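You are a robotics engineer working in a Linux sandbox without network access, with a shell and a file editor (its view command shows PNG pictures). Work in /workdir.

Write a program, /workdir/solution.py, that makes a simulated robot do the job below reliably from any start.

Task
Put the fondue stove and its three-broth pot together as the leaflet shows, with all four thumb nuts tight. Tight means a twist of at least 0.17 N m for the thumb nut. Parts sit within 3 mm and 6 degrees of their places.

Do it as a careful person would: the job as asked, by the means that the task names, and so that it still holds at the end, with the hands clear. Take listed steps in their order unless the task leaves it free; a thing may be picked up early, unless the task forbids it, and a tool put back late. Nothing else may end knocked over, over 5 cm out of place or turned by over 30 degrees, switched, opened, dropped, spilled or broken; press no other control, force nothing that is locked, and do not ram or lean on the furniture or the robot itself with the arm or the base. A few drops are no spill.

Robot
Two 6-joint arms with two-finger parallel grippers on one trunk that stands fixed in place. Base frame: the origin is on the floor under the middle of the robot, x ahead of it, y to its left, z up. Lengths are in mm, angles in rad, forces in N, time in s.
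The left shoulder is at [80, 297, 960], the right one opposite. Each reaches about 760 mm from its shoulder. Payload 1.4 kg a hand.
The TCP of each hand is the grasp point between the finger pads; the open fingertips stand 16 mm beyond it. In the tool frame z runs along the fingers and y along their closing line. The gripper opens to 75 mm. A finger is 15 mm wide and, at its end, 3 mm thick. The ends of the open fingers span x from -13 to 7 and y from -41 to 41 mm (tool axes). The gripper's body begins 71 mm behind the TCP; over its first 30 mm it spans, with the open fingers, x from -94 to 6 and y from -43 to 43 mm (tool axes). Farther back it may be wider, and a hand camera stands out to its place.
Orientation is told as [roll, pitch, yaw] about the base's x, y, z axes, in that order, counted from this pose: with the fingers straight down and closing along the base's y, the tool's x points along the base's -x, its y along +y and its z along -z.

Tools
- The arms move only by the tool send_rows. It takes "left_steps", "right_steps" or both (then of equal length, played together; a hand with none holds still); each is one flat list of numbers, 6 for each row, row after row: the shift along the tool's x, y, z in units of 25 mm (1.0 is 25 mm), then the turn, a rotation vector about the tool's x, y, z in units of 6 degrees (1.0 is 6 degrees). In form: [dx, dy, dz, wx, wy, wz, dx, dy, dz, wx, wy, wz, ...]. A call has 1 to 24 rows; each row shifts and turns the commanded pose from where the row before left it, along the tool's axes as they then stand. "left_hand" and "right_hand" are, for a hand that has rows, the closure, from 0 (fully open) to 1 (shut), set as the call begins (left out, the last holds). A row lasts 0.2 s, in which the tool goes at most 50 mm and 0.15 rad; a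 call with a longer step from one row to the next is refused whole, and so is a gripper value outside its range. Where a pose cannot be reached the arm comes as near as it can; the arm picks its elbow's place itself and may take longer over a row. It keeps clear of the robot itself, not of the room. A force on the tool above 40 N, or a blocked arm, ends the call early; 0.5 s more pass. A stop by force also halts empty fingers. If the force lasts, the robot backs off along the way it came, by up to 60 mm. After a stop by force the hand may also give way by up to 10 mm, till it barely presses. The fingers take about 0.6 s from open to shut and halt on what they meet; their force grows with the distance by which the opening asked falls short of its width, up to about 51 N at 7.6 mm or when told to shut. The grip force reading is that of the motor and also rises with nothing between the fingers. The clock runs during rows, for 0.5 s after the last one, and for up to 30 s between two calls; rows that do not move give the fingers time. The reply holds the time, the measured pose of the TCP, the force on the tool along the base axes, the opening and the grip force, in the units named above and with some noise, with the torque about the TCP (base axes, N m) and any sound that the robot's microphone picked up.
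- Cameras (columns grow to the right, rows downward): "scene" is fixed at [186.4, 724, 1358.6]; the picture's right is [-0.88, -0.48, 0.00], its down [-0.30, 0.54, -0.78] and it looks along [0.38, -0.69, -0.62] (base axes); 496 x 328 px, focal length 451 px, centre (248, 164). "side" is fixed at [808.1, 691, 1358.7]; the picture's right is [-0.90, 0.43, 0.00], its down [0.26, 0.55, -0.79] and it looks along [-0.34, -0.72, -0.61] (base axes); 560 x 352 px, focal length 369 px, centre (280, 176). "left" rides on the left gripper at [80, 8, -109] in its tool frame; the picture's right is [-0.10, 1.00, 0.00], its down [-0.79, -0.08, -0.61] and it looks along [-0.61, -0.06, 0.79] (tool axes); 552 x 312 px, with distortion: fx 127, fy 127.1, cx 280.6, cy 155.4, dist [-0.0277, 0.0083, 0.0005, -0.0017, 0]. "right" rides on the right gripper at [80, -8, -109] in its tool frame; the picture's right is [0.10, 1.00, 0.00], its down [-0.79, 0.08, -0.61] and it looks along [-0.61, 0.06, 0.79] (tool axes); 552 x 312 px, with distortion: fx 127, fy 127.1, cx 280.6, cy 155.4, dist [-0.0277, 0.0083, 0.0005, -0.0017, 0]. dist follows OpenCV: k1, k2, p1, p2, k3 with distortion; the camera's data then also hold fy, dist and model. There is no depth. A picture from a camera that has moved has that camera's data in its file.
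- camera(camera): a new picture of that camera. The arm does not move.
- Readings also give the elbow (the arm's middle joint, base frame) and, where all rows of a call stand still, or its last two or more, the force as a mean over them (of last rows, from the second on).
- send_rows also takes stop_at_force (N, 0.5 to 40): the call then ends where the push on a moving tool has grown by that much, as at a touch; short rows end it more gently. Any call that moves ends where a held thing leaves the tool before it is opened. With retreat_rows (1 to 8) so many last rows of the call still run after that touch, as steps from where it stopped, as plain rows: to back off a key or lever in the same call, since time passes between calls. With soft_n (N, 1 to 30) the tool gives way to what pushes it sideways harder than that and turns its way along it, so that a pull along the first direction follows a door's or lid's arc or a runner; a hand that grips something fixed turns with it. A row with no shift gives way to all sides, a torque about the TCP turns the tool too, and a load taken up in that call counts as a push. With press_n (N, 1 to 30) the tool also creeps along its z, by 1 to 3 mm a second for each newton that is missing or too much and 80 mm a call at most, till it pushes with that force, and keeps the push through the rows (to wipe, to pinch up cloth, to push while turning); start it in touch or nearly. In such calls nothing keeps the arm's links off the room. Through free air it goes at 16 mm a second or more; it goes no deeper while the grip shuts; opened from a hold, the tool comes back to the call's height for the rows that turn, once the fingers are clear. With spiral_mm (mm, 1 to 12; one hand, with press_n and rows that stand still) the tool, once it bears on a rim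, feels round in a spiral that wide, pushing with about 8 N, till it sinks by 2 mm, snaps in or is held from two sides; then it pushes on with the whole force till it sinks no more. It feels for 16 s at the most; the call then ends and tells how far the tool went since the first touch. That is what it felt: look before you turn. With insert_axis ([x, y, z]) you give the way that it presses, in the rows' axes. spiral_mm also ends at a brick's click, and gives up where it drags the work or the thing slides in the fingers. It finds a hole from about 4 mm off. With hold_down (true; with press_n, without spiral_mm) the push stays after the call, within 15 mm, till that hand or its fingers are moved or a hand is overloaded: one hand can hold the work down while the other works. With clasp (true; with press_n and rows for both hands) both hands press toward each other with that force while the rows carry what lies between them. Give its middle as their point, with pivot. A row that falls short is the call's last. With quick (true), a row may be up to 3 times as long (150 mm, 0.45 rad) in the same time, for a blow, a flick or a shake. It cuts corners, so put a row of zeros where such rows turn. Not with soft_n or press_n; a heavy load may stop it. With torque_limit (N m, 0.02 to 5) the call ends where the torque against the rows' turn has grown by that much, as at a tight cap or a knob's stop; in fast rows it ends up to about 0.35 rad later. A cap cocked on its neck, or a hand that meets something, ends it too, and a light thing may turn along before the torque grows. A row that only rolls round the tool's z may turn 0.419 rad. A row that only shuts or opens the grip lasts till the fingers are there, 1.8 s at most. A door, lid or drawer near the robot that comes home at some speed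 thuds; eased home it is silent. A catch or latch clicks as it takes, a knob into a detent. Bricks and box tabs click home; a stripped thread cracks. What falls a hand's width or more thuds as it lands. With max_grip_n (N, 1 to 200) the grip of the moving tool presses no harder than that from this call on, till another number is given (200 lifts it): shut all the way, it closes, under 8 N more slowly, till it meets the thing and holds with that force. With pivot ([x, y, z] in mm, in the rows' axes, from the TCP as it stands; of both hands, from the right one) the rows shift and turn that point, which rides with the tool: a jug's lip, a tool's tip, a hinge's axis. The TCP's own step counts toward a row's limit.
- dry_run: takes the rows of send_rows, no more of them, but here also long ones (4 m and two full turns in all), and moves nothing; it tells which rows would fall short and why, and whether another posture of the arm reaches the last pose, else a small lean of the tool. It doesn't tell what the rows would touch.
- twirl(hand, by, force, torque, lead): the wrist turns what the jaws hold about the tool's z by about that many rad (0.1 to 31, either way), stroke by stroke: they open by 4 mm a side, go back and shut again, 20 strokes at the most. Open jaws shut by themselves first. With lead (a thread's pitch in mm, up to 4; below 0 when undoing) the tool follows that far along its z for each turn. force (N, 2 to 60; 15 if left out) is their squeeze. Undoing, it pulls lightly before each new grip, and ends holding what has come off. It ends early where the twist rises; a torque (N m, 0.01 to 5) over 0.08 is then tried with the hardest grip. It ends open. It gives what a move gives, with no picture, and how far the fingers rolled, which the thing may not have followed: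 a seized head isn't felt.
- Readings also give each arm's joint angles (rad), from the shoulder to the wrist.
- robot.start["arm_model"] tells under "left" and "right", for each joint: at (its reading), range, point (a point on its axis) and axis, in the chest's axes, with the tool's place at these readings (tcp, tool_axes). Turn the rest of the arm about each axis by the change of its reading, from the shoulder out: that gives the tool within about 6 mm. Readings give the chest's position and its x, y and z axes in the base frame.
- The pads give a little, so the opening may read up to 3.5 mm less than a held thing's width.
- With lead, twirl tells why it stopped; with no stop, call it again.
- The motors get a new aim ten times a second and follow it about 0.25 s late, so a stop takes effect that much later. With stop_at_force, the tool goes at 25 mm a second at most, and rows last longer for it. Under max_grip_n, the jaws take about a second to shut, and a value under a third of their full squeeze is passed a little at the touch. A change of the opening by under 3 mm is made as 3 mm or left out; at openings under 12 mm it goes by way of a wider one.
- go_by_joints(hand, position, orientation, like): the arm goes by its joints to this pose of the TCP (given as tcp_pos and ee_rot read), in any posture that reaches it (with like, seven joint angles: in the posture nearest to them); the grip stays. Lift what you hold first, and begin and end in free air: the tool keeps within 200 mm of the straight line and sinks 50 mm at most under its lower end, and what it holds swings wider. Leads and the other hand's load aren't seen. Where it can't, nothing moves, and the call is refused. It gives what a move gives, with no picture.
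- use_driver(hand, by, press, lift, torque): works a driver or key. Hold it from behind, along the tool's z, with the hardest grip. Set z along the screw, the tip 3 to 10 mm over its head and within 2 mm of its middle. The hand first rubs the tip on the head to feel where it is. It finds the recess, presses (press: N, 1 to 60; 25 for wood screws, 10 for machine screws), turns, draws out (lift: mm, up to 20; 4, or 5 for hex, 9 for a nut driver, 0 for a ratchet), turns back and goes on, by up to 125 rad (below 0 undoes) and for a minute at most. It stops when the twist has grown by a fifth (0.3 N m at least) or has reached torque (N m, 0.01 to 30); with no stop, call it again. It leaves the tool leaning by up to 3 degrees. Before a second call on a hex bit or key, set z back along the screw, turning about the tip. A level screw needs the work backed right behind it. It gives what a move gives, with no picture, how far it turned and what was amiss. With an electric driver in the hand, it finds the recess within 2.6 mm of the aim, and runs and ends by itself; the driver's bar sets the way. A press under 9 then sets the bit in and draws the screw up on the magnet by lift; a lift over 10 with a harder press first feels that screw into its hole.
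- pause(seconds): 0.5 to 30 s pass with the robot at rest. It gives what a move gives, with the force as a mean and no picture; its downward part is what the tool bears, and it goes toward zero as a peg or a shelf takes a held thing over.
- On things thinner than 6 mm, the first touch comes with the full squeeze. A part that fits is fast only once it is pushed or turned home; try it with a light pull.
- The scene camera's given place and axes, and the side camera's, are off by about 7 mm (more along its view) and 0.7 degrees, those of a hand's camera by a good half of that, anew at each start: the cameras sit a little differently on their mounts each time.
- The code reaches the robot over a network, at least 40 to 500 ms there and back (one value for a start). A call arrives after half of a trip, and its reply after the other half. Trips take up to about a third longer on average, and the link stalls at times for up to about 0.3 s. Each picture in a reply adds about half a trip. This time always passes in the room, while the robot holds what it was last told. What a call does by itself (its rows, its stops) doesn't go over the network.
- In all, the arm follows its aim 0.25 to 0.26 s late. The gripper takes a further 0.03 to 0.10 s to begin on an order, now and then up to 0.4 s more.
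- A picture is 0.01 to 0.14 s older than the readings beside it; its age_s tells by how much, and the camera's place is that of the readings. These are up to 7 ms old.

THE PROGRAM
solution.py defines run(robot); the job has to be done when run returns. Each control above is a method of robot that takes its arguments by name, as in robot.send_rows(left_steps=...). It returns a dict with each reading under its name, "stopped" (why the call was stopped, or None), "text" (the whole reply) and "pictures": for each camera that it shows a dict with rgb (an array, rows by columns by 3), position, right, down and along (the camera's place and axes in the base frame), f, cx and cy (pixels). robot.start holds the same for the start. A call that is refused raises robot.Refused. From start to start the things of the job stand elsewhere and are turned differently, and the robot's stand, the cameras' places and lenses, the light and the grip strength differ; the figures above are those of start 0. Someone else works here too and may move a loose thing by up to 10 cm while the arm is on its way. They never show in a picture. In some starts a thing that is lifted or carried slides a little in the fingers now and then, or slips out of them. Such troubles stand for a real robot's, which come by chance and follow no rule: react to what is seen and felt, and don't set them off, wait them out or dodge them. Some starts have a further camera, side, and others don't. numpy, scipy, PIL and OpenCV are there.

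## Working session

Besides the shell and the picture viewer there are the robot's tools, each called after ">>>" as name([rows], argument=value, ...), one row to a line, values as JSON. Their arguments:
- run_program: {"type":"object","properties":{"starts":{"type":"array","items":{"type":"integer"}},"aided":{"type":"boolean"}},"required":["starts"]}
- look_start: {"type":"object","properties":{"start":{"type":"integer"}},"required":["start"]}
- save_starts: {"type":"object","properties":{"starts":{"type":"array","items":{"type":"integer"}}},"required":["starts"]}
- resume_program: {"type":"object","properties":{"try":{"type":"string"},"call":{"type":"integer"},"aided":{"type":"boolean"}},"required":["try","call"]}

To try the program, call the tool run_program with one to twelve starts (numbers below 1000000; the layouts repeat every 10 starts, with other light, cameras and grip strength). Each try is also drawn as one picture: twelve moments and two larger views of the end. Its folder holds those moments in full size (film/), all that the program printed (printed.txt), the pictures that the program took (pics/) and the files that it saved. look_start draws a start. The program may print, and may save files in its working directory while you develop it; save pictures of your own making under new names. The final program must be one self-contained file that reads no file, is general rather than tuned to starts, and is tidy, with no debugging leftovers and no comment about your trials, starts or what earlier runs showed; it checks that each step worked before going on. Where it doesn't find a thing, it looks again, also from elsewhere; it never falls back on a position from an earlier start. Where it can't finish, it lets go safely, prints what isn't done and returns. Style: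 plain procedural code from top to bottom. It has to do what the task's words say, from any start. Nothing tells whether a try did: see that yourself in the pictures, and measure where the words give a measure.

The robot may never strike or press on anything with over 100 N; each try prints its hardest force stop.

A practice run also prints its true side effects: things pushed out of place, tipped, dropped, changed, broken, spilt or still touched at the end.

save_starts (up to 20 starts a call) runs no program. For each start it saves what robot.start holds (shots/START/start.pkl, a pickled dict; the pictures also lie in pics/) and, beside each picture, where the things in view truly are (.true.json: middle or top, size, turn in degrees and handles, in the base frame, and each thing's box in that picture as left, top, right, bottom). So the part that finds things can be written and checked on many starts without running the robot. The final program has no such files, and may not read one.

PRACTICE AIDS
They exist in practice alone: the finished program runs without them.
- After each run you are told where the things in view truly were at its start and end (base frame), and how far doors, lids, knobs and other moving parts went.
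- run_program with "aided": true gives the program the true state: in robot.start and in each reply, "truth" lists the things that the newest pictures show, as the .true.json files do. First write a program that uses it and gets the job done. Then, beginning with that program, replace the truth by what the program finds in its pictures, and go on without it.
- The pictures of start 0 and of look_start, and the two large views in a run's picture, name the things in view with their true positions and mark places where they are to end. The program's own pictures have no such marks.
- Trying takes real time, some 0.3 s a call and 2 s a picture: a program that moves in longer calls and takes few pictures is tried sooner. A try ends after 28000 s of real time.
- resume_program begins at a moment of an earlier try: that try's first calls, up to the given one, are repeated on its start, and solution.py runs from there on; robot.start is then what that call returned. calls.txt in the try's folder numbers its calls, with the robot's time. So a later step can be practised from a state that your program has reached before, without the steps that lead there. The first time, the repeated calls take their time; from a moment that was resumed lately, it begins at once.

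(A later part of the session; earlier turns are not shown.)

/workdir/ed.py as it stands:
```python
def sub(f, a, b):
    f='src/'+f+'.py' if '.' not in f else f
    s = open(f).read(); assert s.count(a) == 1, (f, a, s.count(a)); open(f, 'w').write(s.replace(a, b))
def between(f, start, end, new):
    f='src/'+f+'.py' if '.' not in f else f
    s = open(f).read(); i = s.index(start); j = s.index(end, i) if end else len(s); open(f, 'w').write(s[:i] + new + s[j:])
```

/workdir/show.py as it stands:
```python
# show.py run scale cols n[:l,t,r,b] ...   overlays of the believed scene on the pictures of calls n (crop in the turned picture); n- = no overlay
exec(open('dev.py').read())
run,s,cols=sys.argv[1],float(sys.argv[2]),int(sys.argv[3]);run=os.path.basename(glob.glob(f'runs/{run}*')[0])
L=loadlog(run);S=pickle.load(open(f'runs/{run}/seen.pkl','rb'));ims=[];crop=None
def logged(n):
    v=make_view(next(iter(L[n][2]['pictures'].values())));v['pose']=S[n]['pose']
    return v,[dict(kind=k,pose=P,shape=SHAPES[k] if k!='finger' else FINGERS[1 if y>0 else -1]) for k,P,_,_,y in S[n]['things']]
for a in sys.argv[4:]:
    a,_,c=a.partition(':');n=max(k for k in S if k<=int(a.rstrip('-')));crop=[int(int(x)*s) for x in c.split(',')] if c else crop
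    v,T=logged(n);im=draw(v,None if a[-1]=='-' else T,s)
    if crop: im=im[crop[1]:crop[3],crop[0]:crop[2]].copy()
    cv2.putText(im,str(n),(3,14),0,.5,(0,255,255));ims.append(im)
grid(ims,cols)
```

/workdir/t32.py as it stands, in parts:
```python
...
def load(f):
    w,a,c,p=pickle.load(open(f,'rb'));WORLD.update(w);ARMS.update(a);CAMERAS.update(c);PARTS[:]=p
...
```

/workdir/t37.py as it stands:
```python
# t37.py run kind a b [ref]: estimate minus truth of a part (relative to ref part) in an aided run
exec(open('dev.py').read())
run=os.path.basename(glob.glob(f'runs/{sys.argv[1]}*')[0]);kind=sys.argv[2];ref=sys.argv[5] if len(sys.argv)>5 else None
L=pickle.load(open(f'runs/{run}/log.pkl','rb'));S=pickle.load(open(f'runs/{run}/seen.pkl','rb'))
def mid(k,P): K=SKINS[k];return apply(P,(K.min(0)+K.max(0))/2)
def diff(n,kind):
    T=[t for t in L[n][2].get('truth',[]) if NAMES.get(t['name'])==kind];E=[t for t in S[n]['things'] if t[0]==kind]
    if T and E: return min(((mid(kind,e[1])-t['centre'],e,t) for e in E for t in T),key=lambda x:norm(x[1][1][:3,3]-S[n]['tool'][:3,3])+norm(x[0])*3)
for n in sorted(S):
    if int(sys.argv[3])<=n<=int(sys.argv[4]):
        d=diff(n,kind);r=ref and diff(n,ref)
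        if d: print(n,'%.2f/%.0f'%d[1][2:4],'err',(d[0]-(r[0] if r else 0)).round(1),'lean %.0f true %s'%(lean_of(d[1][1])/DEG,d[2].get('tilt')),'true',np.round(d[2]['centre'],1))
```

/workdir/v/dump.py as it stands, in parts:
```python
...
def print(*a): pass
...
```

>>> run_program(starts=[50,51,52,53,54,55,56,57,58,59,62,67], aided=true)

```text
start 50: the program ran to its end; ended at 3187 s after 1593 calls; force stops 0; side effects: none; picture: runs/021_start50/film.png
truly, at the start (base frame, mm): steel drip dish middle [661.0, 322.0, 750.0], turned 44.0 degrees; black burner cup middle [381.0, -110.0, 754.0], turned -90.0 degrees; blue fuel tin middle [309.0, -24.0, 759.0], turned 147.0 degrees; brass flame cover middle [391.0, 14.0, 749.0], turned -92.0 degrees; snuffer lid middle [375.0, 148.0, 751.0], turned -119.0 degrees; wooden leg middle [473.0, 276.0, 780.0], turned 106.0 degrees; wooden leg middle [423.0, 356.0, 780.0], turned -14.0 degrees; wooden leg middle [390.0, -49.0, 780.0], turned -88.0 degrees; wooden leg middle [362.0, 268.0, 780.0], turned 123.0 degrees; black support ring middle [637.0, 149.0, 745.0], turned 84.0 degrees; red enamel pot middle [590.0, -267.0, 785.0], turned -89.0 degrees; three-way divider middle [410.0, -416.0, 788.0], turned -95.0 degrees; splash guard middle [407.0, -236.0, 751.0], turned -97.0 degrees; thumb nut middle [424.0, 223.0, 746.0], turned -33.0 degrees; thumb nut middle [450.0, 79.0, 746.0], turned -178.0 degrees; thumb nut middle [490.0, 128.0, 746.0], turned 77.0 degrees
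truly, at the end (base frame, mm): steel drip dish middle [549.0, -50.0, 762.0], turned -45.0 degrees; black burner cup middle [548.0, -50.0, 770.0], turned -130.0 degrees; blue fuel tin middle [548.0, -49.0, 779.0], turned 117.0 degrees; brass flame cover middle [548.0, -49.0, 793.0], turned -11.0 degrees; snuffer lid middle [546.0, -51.0, 813.0], turned -131.0 degrees; wooden leg middle [617.0, -116.0, 798.0], turned 147.0 degrees; wooden leg middle [483.0, 18.0, 798.0], turned 26.0 degrees; wooden leg middle [617.0, 19.0, 798.0], turned -44.0 degrees; wooden leg middle [483.0, -116.0, 798.0], turned 72.0 degrees; black support ring middle [550.0, -49.0, 843.0], turned 90.0 degrees; red enamel pot middle [551.0, -48.0, 885.0], turned -55.0 degrees; three-way divider middle [410.0, -416.0, 788.0], turned -95.0 degrees; splash guard middle [407.0, -236.0, 751.0], turned -97.0 degrees; thumb nut middle [616.0, 18.0, 854.0], turned -123.0 degrees; thumb nut middle [483.0, -116.0, 854.0], turned -166.0 degrees; thumb nut middle [482.0, 18.0, 854.0], turned -18.0 degrees
Trouble with the cover: a part slipped out of the right hand
Trouble with the leg: a part slipped out of the right hand
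Trouble with the ring: a part slipped out of the left hand
Trouble with the pot: the pot was not where it had been
Trouble with the pot: a part slipped out of the right hand
Trouble with the pot: no pot is to be seen
Trouble with the pot: no pot is to be seen
Trouble with the pot: no pot is to be seen
Trouble with the pot: no pot is to be seen
Trouble with the pot: no pot is to be seen
Trouble with the pot: no pot is to be seen
Trouble with the pot: no pot is to be seen
Trouble with the pot: no pot is to be seen
Trouble with the pot: no pot is to be seen
Trouble with the pot: no pot is to be seen
Trouble with the pot: no pot is to be seen
Trouble with the pot: no pot is to be seen
Not done: pot, divider, guard
DEV calls 1594 pics 380 real 5585 cpu 639

start 51: the program ran to its end; ended at 2203 s after 1308 calls; force stops 0; side effects: none; picture: runs/021_start51/film.png
truly, at the start (base frame, mm): steel drip dish middle [706.0, 379.0, 750.0], turned -95.0 degrees; black burner cup middle [435.0, -58.0, 754.0], turned -85.0 degrees; blue fuel tin middle [414.0, 35.0, 759.0], turned -111.0 degrees; brass flame cover middle [425.0, 131.0, 749.0], turned -98.0 degrees; snuffer lid middle [535.0, 259.0, 751.0], turned 82.0 degrees; wooden leg middle [459.0, 360.0, 780.0], turned -118.0 degrees; wooden leg middle [506.0, 407.0, 780.0], turned 105.0 degrees; wooden leg middle [516.0, 141.0, 780.0], turned -1.0 degrees; wooden leg middle [475.0, 202.0, 780.0], turned -37.0 degrees; black support ring middle [686.0, 198.0, 745.0], turned -79.0 degrees; red enamel pot middle [641.0, -247.0, 785.0], turned -90.0 degrees; three-way divider middle [398.0, -353.0, 788.0], turned 18.0 degrees; splash guard middle [449.0, -195.0, 751.0], turned -94.0 degrees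; thumb nut middle [390.0, 435.0, 746.0], turned -101.0 degrees; thumb nut middle [506.0, 353.0, 746.0], turned 13.0 degrees; thumb nut middle [577.0, 326.0, 746.0], turned 120.0 degrees
truly, at the end (base frame, mm): steel drip dish middle [563.0, -2.0, 762.0], turned -157.0 degrees; black burner cup middle [563.0, -2.0, 770.0], turned -123.0 degrees; blue fuel tin middle [564.0, -2.0, 779.0], turned -127.0 degrees; brass flame cover middle [564.0, -2.0, 793.0], turned -145.0 degrees; snuffer lid middle [564.0, -2.0, 810.0], turned 94.0 degrees; wooden leg middle [494.0, 65.0, 798.0], turned -97.0 degrees; wooden leg middle [496.0, -69.0, 798.0], turned 19.0 degrees; wooden leg middle [631.0, -67.0, 798.0], turned -26.0 degrees; wooden leg middle [628.0, 67.0, 798.0], turned -75.0 degrees; black support ring middle [563.0, -2.0, 843.0], turned -89.0 degrees; red enamel pot middle [563.0, -2.0, 885.0], turned -88.0 degrees; three-way divider middle [555.0, -16.0, 900.0], turned 150.0 degrees; splash guard middle [563.0, -2.0, 934.0], turned -114.0 degrees; thumb nut middle [494.0, 64.0, 854.0], turned 119.0 degrees; thumb nut middle [631.0, -67.0, 854.0], turned -105.0 degrees; thumb nut middle [628.0, 67.0, 854.0], turned 92.0 degrees
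Trouble with the nut: a part slipped out of the left hand
Trouble with the divider: the fingers don't get round the divider
Trouble with the guard: the fingers don't get round the guard
The stove is put together.
DEV calls 1309 pics 254 real 5034 cpu 207

start 52: the program ran to its end; ended at 2326 s after 1529 calls; force stops 1, the hardest at 40 N; side effects: none; picture: runs/021_start52/film.png
truly, at the start (base frame, mm): steel drip dish middle [714.0, 367.0, 750.0], turned -32.0 degrees; black burner cup middle [495.0, 14.0, 754.0], turned 86.0 degrees; blue fuel tin middle [414.0, -11.0, 759.0], turned 9.0 degrees; brass flame cover middle [481.0, 112.0, 749.0], turned -90.0 degrees; snuffer lid middle [443.0, 187.0, 751.0], turned 104.0 degrees; wooden leg middle [567.0, 223.0, 780.0], turned 97.0 degrees; wooden leg middle [418.0, 120.0, 780.0], turned -118.0 degrees; wooden leg middle [582.0, 383.0, 780.0], turned -51.0 degrees; wooden leg middle [534.0, 327.0, 780.0], turned 111.0 degrees; black support ring middle [699.0, 201.0, 745.0], turned -90.0 degrees; red enamel pot middle [755.0, -246.0, 785.0], turned -83.0 degrees; three-way divider middle [588.0, -380.0, 788.0], turned 109.0 degrees; splash guard middle [546.0, -207.0, 751.0], turned -100.0 degrees; thumb nut middle [495.0, 426.0, 746.0], turned -32.0 degrees; thumb nut middle [438.0, 300.0, 746.0], turned -87.0 degrees; thumb nut middle [499.0, 279.0, 746.0], turned -75.0 degrees
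truly, at the end (base frame, mm): steel drip dish middle [622.0, -10.0, 762.0], turned -105.0 degrees; black burner cup middle [623.0, -11.0, 770.0], turned 46.0 degrees; blue fuel tin middle [623.0, -11.0, 779.0], turned -10.0 degrees; brass flame cover middle [623.0, -10.0, 793.0], turned -130.0 degrees; snuffer lid middle [623.0, -10.0, 810.0], turned 116.0 degrees; wooden leg middle [690.0, 56.0, 798.0], turned 50.0 degrees; wooden leg middle [688.0, -78.0, 798.0], turned -143.0 degrees; wooden leg middle [554.0, -76.0, 798.0], turned -125.0 degrees; wooden leg middle [555.0, 58.0, 798.0], turned 38.0 degrees; black support ring middle [622.0, -10.0, 843.0], turned -91.0 degrees; red enamel pot middle [622.0, -9.0, 885.0], turned -90.0 degrees; three-way divider middle [616.0, -21.0, 900.0], turned 149.0 degrees; splash guard middle [623.0, -7.0, 934.0], turned -108.0 degrees; thumb nut middle [555.0, 58.0, 854.0], turned -142.0 degrees; thumb nut middle [688.0, -78.0, 854.0], turned -103.0 degrees; thumb nut middle [554.0, -76.0, 854.0], turned 162.0 degrees
Trouble with the nut: stopped in row 24 (left hand): the force on the tool passed its limit at 40 N (the readings are from after the stop); the commanded pose is now the measured one
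The stove is put together.
DEV calls 1530 pics 258 real 5924 cpu 214

start 53: the program ran to its end; ended at 2644 s after 1646 calls; force stops 0; side effects: none; picture: runs/021_start53/film.png
truly, at the start (base frame, mm): steel drip dish middle [734.0, 280.0, 750.0], turned 174.0 degrees; black burner cup middle [485.0, -135.0, 754.0], turned -72.0 degrees; blue fuel tin middle [479.0, -19.0, 759.0], turned 108.0 degrees; brass flame cover middle [474.0, 89.0, 749.0], turned 136.0 degrees; snuffer lid middle [426.0, 185.0, 751.0], turned -15.0 degrees; wooden leg middle [507.0, 279.0, 780.0], turned -25.0 degrees; wooden leg middle [556.0, 318.0, 780.0], turned 57.0 degrees; wooden leg middle [636.0, 224.0, 780.0], turned -152.0 degrees; wooden leg middle [547.0, 229.0, 780.0], turned 160.0 degrees; black support ring middle [685.0, 101.0, 745.0], turned -85.0 degrees; red enamel pot middle [714.0, -343.0, 785.0], turned -70.0 degrees; three-way divider middle [510.0, -443.0, 788.0], turned -1.0 degrees; splash guard middle [509.0, -286.0, 751.0], turned -86.0 degrees; thumb nut middle [463.0, 325.0, 746.0], turned 8.0 degrees; thumb nut middle [526.0, 165.0, 746.0], turned 173.0 degrees; thumb nut middle [555.0, 83.0, 746.0], turned -26.0 degrees
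truly, at the end (base frame, mm): steel drip dish middle [611.0, -110.0, 762.0], turned -158.0 degrees; black burner cup middle [611.0, -110.0, 770.0], turned -39.0 degrees; blue fuel tin middle [612.0, -110.0, 779.0], turned 166.0 degrees; brass flame cover middle [612.0, -109.0, 793.0], turned 108.0 degrees; snuffer lid middle [613.0, -109.0, 810.0], turned -42.0 degrees; wooden leg middle [677.0, -42.0, 798.0], turned -102.0 degrees; wooden leg middle [542.0, -44.0, 798.0], turned -17.0 degrees; wooden leg middle [546.0, -179.0, 798.0], turned -162.0 degrees; wooden leg middle [679.0, -176.0, 798.0], turned 124.0 degrees; black support ring middle [611.0, -111.0, 843.0], turned -89.0 degrees; red enamel pot middle [610.0, -112.0, 885.0], turned -90.0 degrees; three-way divider middle [600.0, -98.0, 900.0], turned 32.0 degrees; splash guard middle [610.0, -111.0, 934.0], turned 171.0 degrees; thumb nut middle [543.0, -45.0, 854.0], turned -97.0 degrees; thumb nut middle [680.0, -175.0, 854.0], turned 129.0 degrees; thumb nut middle [677.0, -41.0, 854.0], turned -56.0 degrees
Trouble with the tin: the tin has moved
Trouble with the nut: the fingers don't get round a nut
Trouble with the guard: the guard doesn't sit in its place
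The stove is put together.
DEV calls 1647 pics 301 real 6400 cpu 284

start 54: the program ran to its end; ended at 2088 s after 1359 calls; force stops 0; side effects: none; picture: runs/021_start54/film.png
truly, at the start (base frame, mm): steel drip dish middle [709.0, 278.0, 750.0], turned -140.0 degrees; black burner cup middle [446.0, -154.0, 754.0], turned 151.0 degrees; blue fuel tin middle [418.0, -66.0, 759.0], turned -93.0 degrees; brass flame cover middle [417.0, 43.0, 749.0], turned 143.0 degrees; snuffer lid middle [507.0, 316.0, 751.0], turned -3.0 degrees; wooden leg middle [509.0, 64.0, 780.0], turned 66.0 degrees; wooden leg middle [518.0, 115.0, 780.0], turned -93.0 degrees; wooden leg middle [403.0, 246.0, 780.0], turned -168.0 degrees; wooden leg middle [447.0, 313.0, 780.0], turned -31.0 degrees; black support ring middle [678.0, 98.0, 745.0], turned -81.0 degrees; red enamel pot middle [666.0, -355.0, 785.0], turned 96.0 degrees; three-way divider middle [468.0, -453.0, 788.0], turned 88.0 degrees; splash guard middle [497.0, -296.0, 751.0], turned -89.0 degrees; thumb nut middle [400.0, 332.0, 746.0], turned 149.0 degrees; thumb nut middle [384.0, 149.0, 746.0], turned -81.0 degrees; thumb nut middle [531.0, 165.0, 746.0], turned -5.0 degrees
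truly, at the end (base frame, mm): steel drip dish middle [570.0, -120.0, 762.0], turned -154.0 degrees; black burner cup middle [571.0, -120.0, 770.0], turned -158.0 degrees; blue fuel tin middle [572.0, -120.0, 779.0], turned -122.0 degrees; brass flame cover middle [572.0, -120.0, 793.0], turned 114.0 degrees; snuffer lid middle [573.0, -121.0, 810.0], turned -121.0 degrees; wooden leg middle [637.0, -187.0, 798.0], turned 40.0 degrees; wooden leg middle [504.0, -52.0, 798.0], turned -93.0 degrees; wooden leg middle [638.0, -53.0, 798.0], turned 141.0 degrees; wooden leg middle [503.0, -186.0, 798.0], turned -128.0 degrees; black support ring middle [571.0, -119.0, 843.0], turned -91.0 degrees; red enamel pot middle [570.0, -120.0, 885.0], turned 89.0 degrees; three-way divider middle [563.0, -134.0, 900.0], turned 153.0 degrees; splash guard middle [569.0, -119.0, 934.0], turned -104.0 degrees; thumb nut middle [504.0, -186.0, 854.0], turned -91.0 degrees; thumb nut middle [638.0, -53.0, 854.0], turned -127.0 degrees; thumb nut middle [638.0, -187.0, 854.0], turned -96.0 degrees
Trouble with the guard: the fingers don't get round the guard
The stove is put together.
DEV calls 1360 pics 269 real 4517 cpu 205

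start 55: the program ran to its end; ended at 2222 s after 1264 calls; force stops 0; side effects: none; picture: runs/021_start55/film.png
truly, at the start (base frame, mm): steel drip dish middle [635.0, 243.0, 750.0], turned -175.0 degrees; black burner cup middle [442.0, -219.0, 754.0], turned 155.0 degrees; blue fuel tin middle [501.0, 93.0, 759.0], turned 24.0 degrees; brass flame cover middle [504.0, 9.0, 749.0], turned -103.0 degrees; snuffer lid middle [416.0, 78.0, 751.0], turned -92.0 degrees; wooden leg middle [421.0, 154.0, 780.0], turned -40.0 degrees; wooden leg middle [511.0, 230.0, 780.0], turned -72.0 degrees; wooden leg middle [381.0, 212.0, 780.0], turned -160.0 degrees; wooden leg middle [597.0, 160.0, 780.0], turned 16.0 degrees; black support ring middle [662.0, 46.0, 745.0], turned -90.0 degrees; red enamel pot middle [682.0, -437.0, 785.0], turned 92.0 degrees; three-way divider middle [494.0, -532.0, 788.0], turned -87.0 degrees; splash guard middle [507.0, -364.0, 751.0], turned 4.0 degrees; thumb nut middle [430.0, 223.0, 746.0], turned -164.0 degrees; thumb nut middle [368.0, -152.0, 746.0], turned -163.0 degrees; thumb nut middle [363.0, 2.0, 746.0], turned 66.0 degrees
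truly, at the end (base frame, mm): steel drip dish middle [567.0, -164.0, 762.0], turned 127.0 degrees; black burner cup middle [567.0, -164.0, 770.0], turned 43.0 degrees; blue fuel tin middle [568.0, -164.0, 779.0], turned -20.0 degrees; brass flame cover middle [568.0, -164.0, 793.0], turned -103.0 degrees; snuffer lid middle [569.0, -164.0, 810.0], turned -134.0 degrees; wooden leg middle [633.0, -95.0, 798.0], turned -47.0 degrees; wooden leg middle [498.0, -98.0, 798.0], turned -151.0 degrees; wooden leg middle [637.0, -229.0, 798.0], turned 162.0 degrees; wooden leg middle [502.0, -232.0, 798.0], turned 18.0 degrees; black support ring middle [568.0, -164.0, 843.0], turned -88.0 degrees; red enamel pot middle [569.0, -164.0, 885.0], turned 91.0 degrees; three-way divider middle [560.0, -151.0, 900.0], turned 32.0 degrees; splash guard middle [570.0, -164.0, 934.0], turned 15.0 degrees; thumb nut middle [502.0, -233.0, 854.0], turned 162.0 degrees; thumb nut middle [636.0, -229.0, 854.0], turned 90.0 degrees; thumb nut middle [633.0, -95.0, 854.0], turned 46.0 degrees
Trouble with the cup: a part slipped out of the right hand
Trouble with the tin: the tin was not where it had been
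Trouble with the nut: the nut doesn't sit in its place
The stove is put together.
DEV calls 1265 pics 280 real 5386 cpu 216

start 56: the program ran to its end; ended at 2176 s after 1256 calls; force stops 0; side effects: none; picture: runs/021_start56/film.png
truly, at the start (base frame, mm): steel drip dish middle [577.0, 315.0, 750.0], turned 117.0 degrees; black burner cup middle [347.0, -124.0, 754.0], turned -80.0 degrees; blue fuel tin middle [325.0, -11.0, 759.0], turned -124.0 degrees; brass flame cover middle [423.0, 300.0, 749.0], turned 11.0 degrees; snuffer lid middle [309.0, 161.0, 751.0], turned -79.0 degrees; wooden leg middle [372.0, 201.0, 780.0], turned 23.0 degrees; wooden leg middle [429.0, 228.0, 780.0], turned -112.0 degrees; wooden leg middle [376.0, 83.0, 780.0], turned 104.0 degrees; wooden leg middle [373.0, 147.0, 780.0], turned 142.0 degrees; black support ring middle [598.0, 145.0, 745.0], turned -88.0 degrees; red enamel pot middle [583.0, -242.0, 785.0], turned -3.0 degrees; three-way divider middle [305.0, -435.0, 788.0], turned 104.0 degrees; splash guard middle [362.0, -246.0, 751.0], turned -90.0 degrees; thumb nut middle [303.0, 356.0, 746.0], turned -45.0 degrees; thumb nut middle [388.0, 367.0, 746.0], turned 45.0 degrees; thumb nut middle [455.0, 178.0, 746.0], turned 86.0 degrees
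truly, at the end (base frame, mm): steel drip dish middle [502.0, -49.0, 762.0], turned 47.0 degrees; black burner cup middle [502.0, -48.0, 770.0], turned -49.0 degrees; brass flame cover middle [502.0, -49.0, 793.0], turned 32.0 degrees; snuffer lid middle [501.0, -49.0, 810.0], turned -101.0 degrees; wooden leg middle [434.0, -116.0, 798.0], turned 51.0 degrees; wooden leg middle [434.0, 18.0, 798.0], turned 166.0 degrees; wooden leg middle [568.0, 18.0, 798.0], turned 49.0 degrees; wooden leg middle [568.0, -116.0, 798.0], turned 50.0 degrees; black support ring middle [501.0, -49.0, 843.0], turned -90.0 degrees; red enamel pot middle [502.0, -49.0, 885.0], turned 91.0 degrees; three-way divider middle [519.0, -50.0, 900.0], turned -89.0 degrees; splash guard middle [502.0, -49.0, 934.0], turned 9.0 degrees; thumb nut middle [435.0, -116.0, 854.0], turned 174.0 degrees; thumb nut middle [434.0, 18.0, 854.0], turned -12.0 degrees; thumb nut middle [569.0, -116.0, 854.0], turned 11.0 degrees; thumb nut middle [568.0, 18.0, 854.0], turned 126.0 degrees
Trouble with the tin: the tin doesn't sit in its place
Trouble with the nut: the fingers don't get round a nut
The stove is put together.
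DEV calls 1257 pics 258 real 4608 cpu 201

start 57: the program ran to its end; ended at 2123 s after 1340 calls; force stops 0; side effects: none; picture: runs/021_start57/film.png
truly, at the start (base frame, mm): steel drip dish middle [742.0, 328.0, 750.0], turned 112.0 degrees; black burner cup middle [441.0, -103.0, 754.0], turned -94.0 degrees; blue fuel tin middle [531.0, 147.0, 759.0], turned 105.0 degrees; brass flame cover middle [438.0, 33.0, 749.0], turned 7.0 degrees; snuffer lid middle [417.0, 135.0, 751.0], turned -75.0 degrees; wooden leg middle [553.0, 372.0, 780.0], turned 166.0 degrees; wooden leg middle [529.0, 253.0, 780.0], turned -50.0 degrees; wooden leg middle [462.0, 295.0, 780.0], turned -140.0 degrees; wooden leg middle [406.0, 339.0, 780.0], turned 118.0 degrees; black support ring middle [683.0, 143.0, 745.0], turned -96.0 degrees; red enamel pot middle [717.0, -310.0, 785.0], turned -91.0 degrees; three-way divider middle [463.0, -397.0, 788.0], turned -88.0 degrees; splash guard middle [459.0, -232.0, 751.0], turned -85.0 degrees; thumb nut middle [492.0, 367.0, 746.0], turned -151.0 degrees; thumb nut middle [429.0, 232.0, 746.0], turned 4.0 degrees; thumb nut middle [593.0, 327.0, 746.0], turned 103.0 degrees
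truly, at the end (base frame, mm): steel drip dish middle [565.0, -30.0, 762.0], turned 70.0 degrees; black burner cup middle [566.0, -30.0, 770.0], turned -35.0 degrees; blue fuel tin middle [567.0, -30.0, 779.0], turned 93.0 degrees; brass flame cover middle [567.0, -30.0, 793.0], turned 35.0 degrees; snuffer lid middle [567.0, -31.0, 810.0], turned -134.0 degrees; wooden leg middle [498.0, -97.0, 798.0], turned 67.0 degrees; wooden leg middle [633.0, -97.0, 798.0], turned -72.0 degrees; wooden leg middle [633.0, 37.0, 798.0], turned 134.0 degrees; wooden leg middle [499.0, 38.0, 798.0], turned 8.0 degrees; black support ring middle [567.0, -30.0, 843.0], turned -90.0 degrees; red enamel pot middle [568.0, -30.0, 885.0], turned -92.0 degrees; three-way divider middle [559.0, -16.0, 900.0], turned 30.0 degrees; splash guard middle [569.0, -29.0, 934.0], turned -146.0 degrees; thumb nut middle [499.0, 37.0, 854.0], turned 179.0 degrees; thumb nut middle [633.0, -98.0, 854.0], turned -75.0 degrees; thumb nut middle [499.0, -97.0, 854.0], turned 41.0 degrees
Trouble with the nut: the nut was not where it had been
Trouble with the nut: the grip on the nut is not right
Trouble with the nut: the nut has moved
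The stove is put together.
DEV calls 1341 pics 244 real 4823 cpu 194

start 58: the program ran to its end; ended at 2285 s after 1356 calls; force stops 0; side effects: none; picture: runs/021_start58/film.png
truly, at the start (base frame, mm): steel drip dish middle [787.0, 295.0, 750.0], turned 12.0 degrees; black burner cup middle [428.0, -116.0, 754.0], turned 69.0 degrees; blue fuel tin middle [437.0, -22.0, 759.0], turned 110.0 degrees; brass flame cover middle [431.0, 62.0, 749.0], turned -90.0 degrees; snuffer lid middle [483.0, 282.0, 751.0], turned -47.0 degrees; wooden leg middle [555.0, 271.0, 780.0], turned -43.0 degrees; wooden leg middle [416.0, 304.0, 780.0], turned -163.0 degrees; wooden leg middle [664.0, 292.0, 780.0], turned -82.0 degrees; wooden leg middle [417.0, 189.0, 780.0], turned 123.0 degrees; black support ring middle [708.0, 136.0, 745.0], turned 178.0 degrees; red enamel pot middle [705.0, -261.0, 785.0], turned -89.0 degrees; three-way divider middle [500.0, -401.0, 788.0], turned -62.0 degrees; splash guard middle [471.0, -245.0, 751.0], turned -90.0 degrees; thumb nut middle [512.0, 109.0, 746.0], turned -42.0 degrees; thumb nut middle [606.0, 299.0, 746.0], turned 69.0 degrees; thumb nut middle [411.0, 122.0, 746.0], turned 95.0 degrees
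truly, at the end (base frame, mm): steel drip dish middle [563.0, -43.0, 762.0], turned -8.0 degrees; black burner cup middle [562.0, -43.0, 770.0], turned 78.0 degrees; brass flame cover middle [561.0, -44.0, 793.0], turned -51.0 degrees; snuffer lid middle [562.0, -43.0, 810.0], turned -84.0 degrees; wooden leg middle [496.0, 25.0, 798.0], turned -108.0 degrees; wooden leg middle [495.0, -109.0, 798.0], turned 117.0 degrees; wooden leg middle [628.0, -111.0, 798.0], turned -45.0 degrees; wooden leg middle [630.0, 24.0, 798.0], turned 73.0 degrees; black support ring middle [563.0, -43.0, 843.0], turned 179.0 degrees; red enamel pot middle [564.0, -43.0, 885.0], turned -91.0 degrees; three-way divider middle [557.0, -30.0, 900.0], turned 28.0 degrees; splash guard middle [565.0, -43.0, 934.0], turned -139.0 degrees; thumb nut middle [496.0, 25.0, 854.0], turned -81.0 degrees; thumb nut middle [630.0, 24.0, 854.0], turned 29.0 degrees; thumb nut middle [629.0, -110.0, 854.0], turned 48.0 degrees; thumb nut middle [495.0, -109.0, 854.0], turned 52.0 degrees
The stove is put together.
DEV calls 1357 pics 270 real 5133 cpu 235

start 59: the program ran to its end; ended at 3035 s after 1451 calls; force stops 0; side effects: none; picture: runs/021_start59/film.png
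truly, at the start (base frame, mm): steel drip dish middle [515.0, 261.0, 750.0], turned -164.0 degrees; black burner cup middle [307.0, -159.0, 754.0], turned -10.0 degrees; blue fuel tin middle [342.0, -75.0, 759.0], turned -82.0 degrees; brass flame cover middle [293.0, 15.0, 749.0], turned 154.0 degrees; snuffer lid middle [338.0, 107.0, 751.0], turned -111.0 degrees; wooden leg middle [345.0, 232.0, 780.0], turned -97.0 degrees; wooden leg middle [656.0, 265.0, 780.0], turned -107.0 degrees; wooden leg middle [678.0, 219.0, 780.0], turned -113.0 degrees; wooden leg middle [280.0, 321.0, 780.0], turned 148.0 degrees; black support ring middle [536.0, 98.0, 745.0], turned -97.0 degrees; red enamel pot middle [612.0, -405.0, 785.0], turned -85.0 degrees; three-way divider middle [355.0, -451.0, 788.0], turned -107.0 degrees; splash guard middle [337.0, -289.0, 751.0], turned -88.0 degrees; thumb nut middle [403.0, 133.0, 746.0], turned -153.0 degrees; thumb nut middle [338.0, 299.0, 746.0], turned 158.0 degrees; thumb nut middle [400.0, 41.0, 746.0], turned 27.0 degrees
truly, at the end (base frame, mm): steel drip dish middle [502.0, -99.0, 762.0], turned 162.0 degrees; black burner cup middle [501.0, -100.0, 770.0], turned -110.0 degrees; brass flame cover middle [501.0, -101.0, 793.0], turned 93.0 degrees; snuffer lid middle [501.0, -100.0, 810.0], turned -138.0 degrees; wooden leg middle [568.0, -32.0, 798.0], turned -138.0 degrees; wooden leg middle [433.0, -32.0, 798.0], turned -86.0 degrees; wooden leg middle [433.0, -166.0, 798.0], turned -163.0 degrees; wooden leg middle [568.0, -166.0, 798.0], turned 106.0 degrees; black support ring middle [501.0, -99.0, 843.0], turned -90.0 degrees; red enamel pot middle [612.0, -405.0, 785.0], turned -85.0 degrees; three-way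 divider middle [355.0, -451.0, 788.0], turned -107.0 degrees; splash guard middle [337.0, -289.0, 751.0], turned -88.0 degrees; thumb nut middle [526.0, -71.0, 782.0], turned 141.0 degrees; thumb nut middle [434.0, -32.0, 854.0], turned 46.0 degrees; thumb nut middle [568.0, -166.0, 854.0], turned -36.0 degrees; thumb nut middle [568.0, -32.0, 854.0], turned 90.0 degrees
Trouble with the nut: a nut doesn't show on its rod
Trouble with the nut: no nut is to be seen
Trouble with the nut: no nut is to be seen
Trouble with the nut: no nut is to be seen
Trouble with the nut: no nut is to be seen
Trouble with the nut: no nut is to be seen
Trouble with the nut: no nut is to be seen
Trouble with the nut: no nut is to be seen
Trouble with the nut: no nut is to be seen
Trouble with the nut: no nut is to be seen
Trouble with the nut: no nut is to be seen
Trouble with the nut: no nut is to be seen
Trouble with the nut: no nut is to be seen
Trouble with the nut: no nut is to be seen
Trouble with the nut: no nut is to be seen
Not done: nut, pot, divider, guard
DEV calls 1452 pics 381 real 4829 cpu 466

start 62: the program ran to its end; ended at 2589 s after 1547 calls; force stops 0; side effects: none; picture: runs/021_start62/film.png
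truly, at the start (base frame, mm): steel drip dish middle [714.0, 367.0, 750.0], turned -32.0 degrees; black burner cup middle [495.0, 14.0, 754.0], turned 86.0 degrees; blue fuel tin middle [414.0, -11.0, 759.0], turned 9.0 degrees; brass flame cover middle [481.0, 112.0, 749.0], turned -90.0 degrees; snuffer lid middle [443.0, 188.0, 751.0], turned 104.0 degrees; wooden leg middle [567.0, 223.0, 780.0], turned 97.0 degrees; wooden leg middle [418.0, 120.0, 780.0], turned -118.0 degrees; wooden leg middle [582.0, 383.0, 780.0], turned -51.0 degrees; wooden leg middle [534.0, 327.0, 780.0], turned 111.0 degrees; black support ring middle [699.0, 201.0, 745.0], turned -90.0 degrees; red enamel pot middle [755.0, -246.0, 785.0], turned -83.0 degrees; three-way divider middle [588.0, -380.0, 788.0], turned 109.0 degrees; splash guard middle [546.0, -207.0, 751.0], turned -100.0 degrees; thumb nut middle [495.0, 426.0, 746.0], turned -32.0 degrees; thumb nut middle [438.0, 300.0, 746.0], turned -87.0 degrees; thumb nut middle [499.0, 279.0, 746.0], turned -75.0 degrees
truly, at the end (base frame, mm): steel drip dish middle [625.0, -12.0, 762.0], turned -102.0 degrees; black burner cup middle [626.0, -12.0, 770.0], turned 46.0 degrees; blue fuel tin middle [626.0, -12.0, 779.0], turned -12.0 degrees; brass flame cover middle [626.0, -12.0, 793.0], turned -131.0 degrees; snuffer lid middle [626.0, -12.0, 810.0], turned 125.0 degrees; wooden leg middle [559.0, 57.0, 798.0], turned 87.0 degrees; wooden leg middle [689.0, -80.0, 798.0], turned 169.0 degrees; wooden leg middle [556.0, -77.0, 798.0], turned -131.0 degrees; wooden leg middle [692.0, 54.0, 798.0], turned 122.0 degrees; black support ring middle [625.0, -12.0, 843.0], turned -91.0 degrees; red enamel pot middle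 [626.0, -12.0, 885.0], turned -90.0 degrees; three-way divider middle [616.0, -25.0, 900.0], turned 146.0 degrees; splash guard middle [627.0, -11.0, 934.0], turned -49.0 degrees; thumb nut middle [559.0, 57.0, 854.0], turned -139.0 degrees; thumb nut middle [690.0, -80.0, 854.0], turned -134.0 degrees; thumb nut middle [556.0, -77.0, 854.0], turned -163.0 degrees
The stove is put together.
DEV calls 1548 pics 260 real 5964 cpu 224

start 67: the program ran to its end; ended at 2220 s after 1389 calls; force stops 0; side effects: none; picture: runs/021_start67/film.png
truly, at the start (base frame, mm): steel drip dish middle [742.0, 328.0, 750.0], turned 112.0 degrees; black burner cup middle [441.0, -103.0, 754.0], turned -94.0 degrees; blue fuel tin middle [531.0, 147.0, 759.0], turned 105.0 degrees; brass flame cover middle [438.0, 32.0, 749.0], turned 7.0 degrees; snuffer lid middle [417.0, 135.0, 751.0], turned -75.0 degrees; wooden leg middle [553.0, 372.0, 780.0], turned 166.0 degrees; wooden leg middle [529.0, 253.0, 780.0], turned -50.0 degrees; wooden leg middle [462.0, 295.0, 780.0], turned -140.0 degrees; wooden leg middle [406.0, 338.0, 780.0], turned 118.0 degrees; black support ring middle [683.0, 143.0, 745.0], turned -96.0 degrees; red enamel pot middle [717.0, -310.0, 785.0], turned -91.0 degrees; three-way divider middle [463.0, -397.0, 788.0], turned -88.0 degrees; splash guard middle [459.0, -232.0, 751.0], turned -85.0 degrees; thumb nut middle [492.0, 366.0, 746.0], turned -151.0 degrees; thumb nut middle [429.0, 232.0, 746.0], turned 4.0 degrees; thumb nut middle [593.0, 327.0, 746.0], turned 103.0 degrees
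truly, at the end (base frame, mm): steel drip dish middle [571.0, -31.0, 762.0], turned 74.0 degrees; black burner cup middle [572.0, -31.0, 770.0], turned -35.0 degrees; blue fuel tin middle [573.0, -31.0, 779.0], turned 95.0 degrees; brass flame cover middle [573.0, -30.0, 793.0], turned 37.0 degrees; snuffer lid middle [574.0, -30.0, 810.0], turned -101.0 degrees; wooden leg middle [505.0, -100.0, 798.0], turned 73.0 degrees; wooden leg middle [639.0, -97.0, 798.0], turned -77.0 degrees; wooden leg middle [636.0, 37.0, 798.0], turned 139.0 degrees; wooden leg middle [502.0, 34.0, 798.0], turned 9.0 degrees; black support ring middle [571.0, -31.0, 843.0], turned -89.0 degrees; red enamel pot middle [571.0, -32.0, 885.0], turned -87.0 degrees; three-way divider middle [562.0, -21.0, 900.0], turned 38.0 degrees; splash guard middle [571.0, -32.0, 934.0], turned -126.0 degrees; thumb nut middle [502.0, 34.0, 854.0], turned -179.0 degrees; thumb nut middle [639.0, -97.0, 854.0], turned -45.0 degrees; thumb nut middle [505.0, -100.0, 854.0], turned -36.0 degrees
Trouble with the guard: the guard doesn't sit in its place
The stove is put together.
DEV calls 1390 pics 255 real 5131 cpu 197
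```

```bash
cd /workdir
python st.py 021 | cut -c1-700; grep "TROUBLE" runs/021*/notes.txt | grep -v "is to be seen" | sed 's/runs.021_start//; s/.notes.txt//' | cut -c1-110
```

```text
dish direct 11 spiral 0 | 59@17 p2o6 p4 L1
cup direct 12 spiral 0 | 
tin direct 11 spiral 1 | 56@86 p-8o4 s22t7 L5 L4 L5 !
cover direct 12 spiral 0 | 
snuffer direct 10 spiral 0 | 53@261 p4o7t5 p3o4 L2 | 57@180 p5o8t8 p4 L1
leg direct 35 spiral 11 | 52@336 p-0o6 p2o5 s41 L2 | 56@313 p-1o8 p-1o6 p8 L0
ring direct 8 spiral 4 | 
nut direct 35 spiral 9 | 55@792 p-3 s-1o12t8 p6 L8 L8 L10 ! | 55@985 p2 s1o6 p2o4 s4o4 L1 | 56@450 p-2o5t5 s9o12 p4 L1 | 59@455 p-15o5 s-5o5 p-4o3 s0o12 p-3 s5 L0 | 67@662 p1o3 s1o8 p1o5 s5o7 L1
pot direct 9 spiral 0 | 50@1195 p-15o15t4 ! | 53@1459 p8o7 p8 L1
divider direct 8 spiral 0 | 54@1264 p15 L6 L3 | 67@1246 p15 p19t4 L1
guard direct 7 spiral 2 | 53@1561 p8 L7z5 L8z5 L8z5 ! | 62@1493 p4 s5 p-4o5 s7 L0 | 67@1317 p8 L6 L7z3 L10z6 !
50:131 TROUBLE a part slipped out of the right hand 
50:253 TROUBLE a part slipped out of the right hand 
50:401 TROUBLE a part slipped out of the left hand 
50:1165 TROUBLE the pot was not where it had been 
50:1224 TROUBLE a part slipped out of the right hand 
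51:842 TROUBLE a part slipped out of the left hand 
51:1207 TROUBLE the fingers don't get round the divider 
51:1265 TROUBLE the fingers don't get round the guard 
52:1224 TROUBLE stopped in row 24 (left hand): the force on the tool passed its limit at 40 N (the readings ar
53:159 TROUBLE the tin has moved 
53:795 TROUBLE the fingers don't get round a nut 
53:1602 TROUBLE the guard doesn't sit in its place 
54:1318 TROUBLE the fingers don't get round the guard 
55:103 TROUBLE a part slipped out of the right hand 
55:152 TROUBLE the tin was not where it had been 
55:843 TROUBLE the nut doesn't sit in its place 
56:119 TROUBLE the tin doesn't sit in its place 
56:559 TROUBLE the fingers don't get round a nut 
57:704 TROUBLE the nut was not where it had been 
57:720 TROUBLE the grip on the nut is not right 
57:725 TROUBLE the nut has moved 
59:425 TROUBLE a nut doesn't show on its rod 
67:1357 TROUBLE the guard doesn't sit in its place 
```

```bash
cd /workdir && awk '$1>=1150 && $1<=1240' runs/021_start50/notes.txt | cut -c1-140; python t37.py 021_start50 pot 1150 1232; python t37.py 021_start50 snuffer 190 1232 | awk 'NR%8==1' | head -20
```

```text
1150   seen 6.0 nut 0.92/39 [-67. -67.5 108.6] base 0.89/81 [545.6 -53.4 -0.5]
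1154 STOP stopped in row 10 (right hand): the torque grew by the amount asked; the commanded pose is now the measured one
1154   stroke 12 23.2 51.4 0.03 [0.1, 0.1, -0.4]
1158   seen 6.1 nut 0.96/33 [-67. -67.5 108.5] base 0.93/103 [546. -53.4 -0.6]
1158  tight 6.06 nut 0.96/33 [-67. -67.5 108.5]
1158 fit pot [546.1 -53.3] right cost 1.0 tilt 40 
1160   regain pot 0.04 0.09
1160  hover pot 0.04/202 [0. -0.1 0.]
1165   find near pot 0.22 [0. 0.] lean 0
1165 TROUBLE the pot was not where it had been 
1171   search [('pot', np.float64(0.31), [584.0, -272.0, 785.0])]
1177   search [('pot', np.float64(0.32), [584.0, -272.0, 785.0])]
1183   search [('pot', np.float64(0.32), [584.0, -272.0, 785.0])]
1189   search [('pot', np.float64(0.32), [585.0, -272.0, 785.0])]
1195   search [('pot', np.float64(0.32), [673.0, -237.0, 785.0])]
1195 fit pot [545.8 -53.2] right cost 1.4 tilt 45 
1197   regain pot 0.64 0.63
1197  hover pot 0.64/177 [0.2 -4.7 1.2]
1199   regain pot 0.58 0.56
1199  hover pot 0.58/168 [0. -1.5 -0.7]
1201  at [0. 0.2 -0.1 -0.3 -0.2 -0.1]
1202  width 4.9 50.9
1203   regain pot 0.51 0.52
1203  shut pot 0.51/169 [-0.3 0.8 1.7 2. 0.2 0.1]
1205   regain pot 0.17 0.20
1205  lifted pot 0.17/156 [-0.3 0.8 1.7 2.1 0.2 0.1] 2.7 [-0.9, 0.7, -2.8]
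1207   regain pot 0.13 0.21
1207   regain base 0.56 0.56
1207  over pot 0.13/148 base 0.56/19 [-4.3 4.7 35.3 1.3 1. 0.1]
1211   regain pot 0.18 0.19
1211   regain base 0.00 0.27
1213   above pot 0.19/142 [13.6 14.2 21.9 2.7 -3. 0.8]
1214   sunk pot 0.19/142 [10.8 12.2 15.4 3.2 -2.6 0.9]
1215   regain pot 0.18 0.18
1215   regain base 0.13 0.09
1215  probe pot 0.18/146 [10.7 11. 15.4 3.2 -2.7 0.4]
1217   regain pot 0.14 0.17
1217   regain base 0.56 0.40
1221   regain pot 0.11 0.23
1223   above pot 0.23/146 [-5.1 -5.8 5.2 -1.2 1.1 -0.1]
1224 STOP stopped in row 2 (right hand): the held thing left the tool; the commanded pose is now the measured one
1224 TROUBLE a part slipped out of the right hand 
1232   find near pot 0.12 [0. 0.] lean 3
1238   search [('pot', np.float64(0.17), [551.0, -64.0, 891.0])]
1150 0.80/100 err [-5.7 -5.3  0. ] lean 0 true 0 true [ 590. -267.  785.]
1158 0.83/77 err [-5.7 -5.3  0. ] lean 0 true 0 true [ 590. -267.  785.]
1160 0.09/208 err [-54.8  -9.    0. ] lean 0 true 0 true [ 648. -246.  785.]
1197 0.63/177 err [-4.2 -7.1  0. ] lean 0 true 0 true [ 677. -235.  785.]
1199 0.56/170 err [-3.7 -8.4 -0. ] lean 0 true 0 true [ 677. -235.  785.]
1203 0.52/160 err [-5.8 -7.5 -0.4] lean 1 true 1 true [ 675. -236.  786.]
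1205 0.20/154 err [ 0.3  0.9 30.4] lean 6 true 2 true [ 668. -240.  787.]
1207 0.13/147 err [ 6.4  6.1 26.8] lean 2 true 20 true [542. -56. 894.]
1211 0.19/142 err [ 7.9  7.7 19.7] lean 4 true 25 true [546. -53. 897.]
1215 0.18/146 err [ 5.5  3.9 12.3] lean 4 true 24 true [546. -54. 896.]
1217 0.14/147 err [ 4.7  5.2 19.9] lean 4 true 26 true [545. -57. 896.]
1221 0.23/146 err [-2.  -0.4 13.8] lean 14 true 35 true [549. -57. 898.]
198 0.84/52 err [-3.  -2.8 -3.3] lean 1 true 6 true [547. -53. 814.]
231 0.04/77 err [-2.7 -1.6 -3.1] lean 0 true 6 true [547. -52. 813.]
257 0.00/0 err [-2.9 -2.2 -3.1] lean 0 true 6 true [547. -52. 813.]
274 0.64/65 err [-3.2 -3.4 -2.6] lean 0 true 6 true [547. -52. 813.]
299 0.00/0 err [-3.1 -4.5 -2.5] lean 0 true 6 true [547. -52. 813.]
330 0.00/0 err [-2.6 -4.6 -2.5] lean 0 true 6 true [547. -52. 813.]
360 0.00/0 err [-2.7 -4.5 -2.5] lean 0 true 6 true [547. -52. 813.]
391 0.47/82 err [-3.2 -2.3 -2.4] lean 1 true 6 true [547. -52. 813.]
411 0.55/35 err [-3.5 -2.7 -2.3] lean 1 true 6 true [547. -52. 813.]
443 0.29/15 err [-4.5 -2.6 -2.3] lean 1 true 6 true [547. -52. 813.]
468 0.67/24 err [-3.8 -1.4 -2.3] lean 1 true 6 true [547. -52. 813.]
551 0.26/66 err [-4.2 -2.8 -2.2] lean 1 true 6 true [547. -51. 813.]
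655 0.40/79 err [-4.1 -2.2 -2.2] lean 1 true 6 true [546. -51. 813.]
703 0.00/0 err [-3.1 -2.8 -2.2] lean 1 true 6 true [546. -51. 813.]
753 0.39/73 err [-4.6 -4.2 -2.1] lean 1 true 6 true [546. -51. 813.]
825 0.42/73 err [-5.3 -3.9 -2. ] lean 1 true 6 true [546. -51. 813.]
868 0.44/69 err [-4.5 -4.1 -2. ] lean 1 true 6 true [546. -51. 813.]
916 0.68/6 err [-4.4 -3.5 -2. ] lean 1 true 6 true [546. -51. 813.]
990 0.61/6 err [-4.  -3.3 -2. ] lean 1 true 6 true [546. -51. 813.]
1022 1.00/10 err [-4.  -2.8 -2. ] lean 1 true 6 true [546. -51. 813.]
```

```bash
cd /workdir && awk '$1>=385 && $1<=430' runs/021_start59/notes.txt | cut -c1-140; python - <<'EOF'
import pickle,numpy as np
L=pickle.load(open('/workdir/runs/021_start59/log.pkl','rb'))
for n in list(range(394,422)):
    r=L[n][2];T=r.get('truth',[]);nut=[t for t in T if t['name']=='thumb nut' and t['centre'][2]>770]
    a='left' if 'left_steps' in L[n][1] or L[n][1].get('hand')=='left' else 'right'
    print(n,L[n][0][:4],*((a[0],len(L[n][1].get(a+'_steps',[]))//6,np.round(r[a+'_tcp_pos']),np.round(r[a+'_ft_force']),round(r[a+'_gripper_width'])) if a+'_tcp_pos' in r else ()),[(t['centre'],t.get('tilt')) for t in nut])
EOF
```

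```text
387  hover nut 0.93/43 [0.3 0.5 -0.]
389  hover nut 0.91/37 [0.3 0.5 0.]
390  at [-0.7 -1.4 -0.3 0.3 -0.1 0.1]
391  width 23.8 53.9
392  shut nut 0.71/29 [0.7 0.1 1.1 -0.3 0.1 0.]
394   regain nut 0.55 0.87
394  lifted nut 0.87/30 [-2.8 0.3 7.4 -1.1 7.4 -1.1] 23.8 [0.8, 0.3, -2.7]
396   regain nut 0.67 0.82
396  over nut 0.82/16 base 0.88/48 [3.6 6.3 29.4 -4.2 -2.1 3.4]
401   above nut 0.83/17 [-0.7 0. 8.6 0.2 0.1 0.]
412   sunk nut 0.83/17 [1.6 0.4 -5. -0.5 0.9 0.]
413  probe nut 0.80/17 [0.6 0.2 -3.7 -0.4 1.2 0.1]
417  left nut 0.77/38 [-0.9 0.5 -2.2 0.1 -0.1 0.3] base 0.94/33 [503.7 -103.5 -1.]
417 tighten right span 80 tilt 45 cost 7.5
419   seen 0.0 nut 0.10/41 [66.8 67.1 113.1] base 0.92/38 [503.7 -103.3 -0.9]
421   regain nut 0.21 0.23
425   find near nut 0.16 [0. 0.] lean 0
425 TROUBLE a nut doesn't show on its rod 
394 came [([402.0, 131.0, 779.0], 0)]
395 send r 13 [558. -34. 902.] [-4. -1. -1.] 24 [([562.0, -36.0, 892.0], 8)]
396 came [([562.0, -36.0, 892.0], 8)]
397 send r 5 [549. -37. 887.] [ 3.  2. -1.] 24 [([552.0, -37.0, 876.0], 11)]
398 send r 2 [548. -38. 886.] [ 4.  2. -2.] 24 [([550.0, -37.0, 875.0], 11)]
399 send r 2 [549. -38. 886.] [-1. -0.  0.] 24 [([552.0, -38.0, 877.0], 11)]
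400 came [([552.0, -38.0, 876.0], 11)]
401 send r 2 [550. -40. 886.] [-4. -1.  0.] 24 [([552.0, -39.0, 876.0], 11)]
402 send r 2 [550. -40. 883.] [-3. -2.  0.] 24 [([553.0, -40.0, 874.0], 10)]
403 send r 2 [550. -40. 882.] [-2.  0.  0.] 24 [([552.0, -40.0, 872.0], 10)]
404 send r 2 [552. -40. 881.] [-3. -2. -0.] 24 [([555.0, -39.0, 871.0], 10)]
405 send r 2 [552. -39. 881.] [-1. -1.  1.] 24 [([555.0, -39.0, 871.0], 10)]
406 send r 2 [550. -40. 878.] [ 1. -0.  0.] 24 [([553.0, -40.0, 869.0], 10)]
407 send r 2 [550. -41. 877.] [-1. -1.  1.] 24 [([553.0, -40.0, 867.0], 10)]
408 send r 2 [550. -40. 873.] [-4. -1.  1.] 24 [([553.0, -40.0, 864.0], 10)]
409 send r 2 [552. -39. 874.] [-3. -1. -0.] 24 [([555.0, -40.0, 864.0], 10)]
410 send r 2 [552. -39. 873.] [-1. -1.  2.] 24 [([555.0, -40.0, 864.0], 10)]
411 send r 2 [553. -40. 873.] [-5. -3.  1.] 24 [([555.0, -39.0, 864.0], 10)]
412 send r 2 [552. -40. 873.] [-2. -2.  5.] 24 [([555.0, -39.0, 864.0], 10)]
413 came [([555.0, -39.0, 864.0], 10)]
414 send r 2 [552. -38. 874.] [-1. -2. -0.] 24 [([556.0, -39.0, 864.0], 10)]
415 send r 1 [552. -39. 874.] [-0. -1. -2.] 42 [([555.0, -40.0, 860.0], 29)]
416 send r 5 [555. -40. 919.] [ 0.  1. -1.] 42 [([555.0, -40.0, 860.0], 29)]
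417 came [([555.0, -40.0, 860.0], 29)]
418 send r 10 [572. -34. 897.] [-4. -0. -1.] 38 [([555.0, -40.0, 860.0], 29)]
419 came [([555.0, -40.0, 860.0], 29)]
420 send r 5 [568. -35. 939.] [-6. -2. -2.] 38 [([555.0, -40.0, 860.0], 29)]
421 came [([555.0, -40.0, 860.0], 29)]
```

```bash
cd /workdir && awk '$1>=160 && $1<=200' runs/021_start50/notes.txt | cut -c1-140; python t37.py 021_start50 snuffer 160 200 cover;  python show.py 021_start50 1 2 1203 1205 1207 1221; cp v/m.png v/m2.png
```

```text
166   sunk cover 0.97/55 [0.4 -0.2 -8.9 0.1 0.3 0.7]
167  probe cover 0.93/67 [0.5 -0.5 -7.7 0.1 0.3 0.7]
168   lower cover 0.93/67 [0.1 0.8 -13.1 -0.2 0. 0.7] [0.9, -0.4, 1.0]
168   centred cover 0.93/67 [0.2 0.8 -13.1 -0.2 0. 0.7]
172  left cover 0.98/92 [-0.1 0. -0.4 -0.4 -0.4 0.8] base 0.74/230 [547. -54.5 -0.3]
172 fit snuffer [546.3 -54.9] right cost 3.3 tilt 40 
177   regain snuffer 0.56 0.57
177  hover snuffer 0.56/68 [-0.6 -1. 0.]
179   regain snuffer 0.55 0.57
179  hover snuffer 0.55/74 [0.4 -0.1 -0.]
180  at [-0.9 -0.8 -0.4 -0.1 -0.1 0.]
181  width 14.6 51.0
182   regain snuffer 0.49 0.63
182  shut snuffer 0.63/59 [-1.3 0.5 1.4 2.4 2.9 1.8]
184   regain snuffer 0.42 0.55
184  lifted snuffer 0.55/59 [-2.8 3.8 6.8 7.3 -4.3 -4.9] 14.6 [-0.1, 0.4, -1.9]
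186   regain snuffer 0.66 0.84
186  over snuffer 0.84/49 base 0.82/208 [-0. -2.5 25.5 5.2 4.1 10.8]
190   above snuffer 0.81/52 [-0.1 0.7 9.5 0.1 0. 0.3]
197   sunk snuffer 0.81/52 [-0.6 0.5 -4.1 -0.2 0.8 0.2]
198  probe snuffer 0.84/52 [-1.5 0.1 -3.3 0. 1.1 0.1]
200   centred snuffer 0.84/52 [2. -0.2 -3.4 0.1 0.8 -0.1]
167 0.00/0 err [0.  4.  0.2] lean 0 true 0 true [375. 148. 751.]
172 0.00/0 err [-0.1  2.9 -0.1] lean 0 true 0 true [375. 148. 751.]
177 0.57/67 err [-0.3  1.3 -0.4] lean 0 true 0 true [375. 148. 751.]
179 0.57/73 err [ 0.3  1.8 -0.4] lean 0 true 0 true [375. 148. 751.]
182 0.63/59 err [ 0.5  1.8 -0.5] lean 3 true 0 true [375. 149. 751.]
184 0.55/59 err [ 1.8  8.6 -1.6] lean 10 true 0 true [373. 146. 782.]
186 0.84/49 err [ 1.4  4.6 -3.1] lean 7 true 10 true [549. -58. 838.]
189 0.81/52 err [ 1.9  3.2 -3.1] lean 2 true 7 true [546. -53. 825.]
198 0.84/52 err [ 1.3  3.1 -3.9] lean 1 true 6 true [547. -53. 814.]
```

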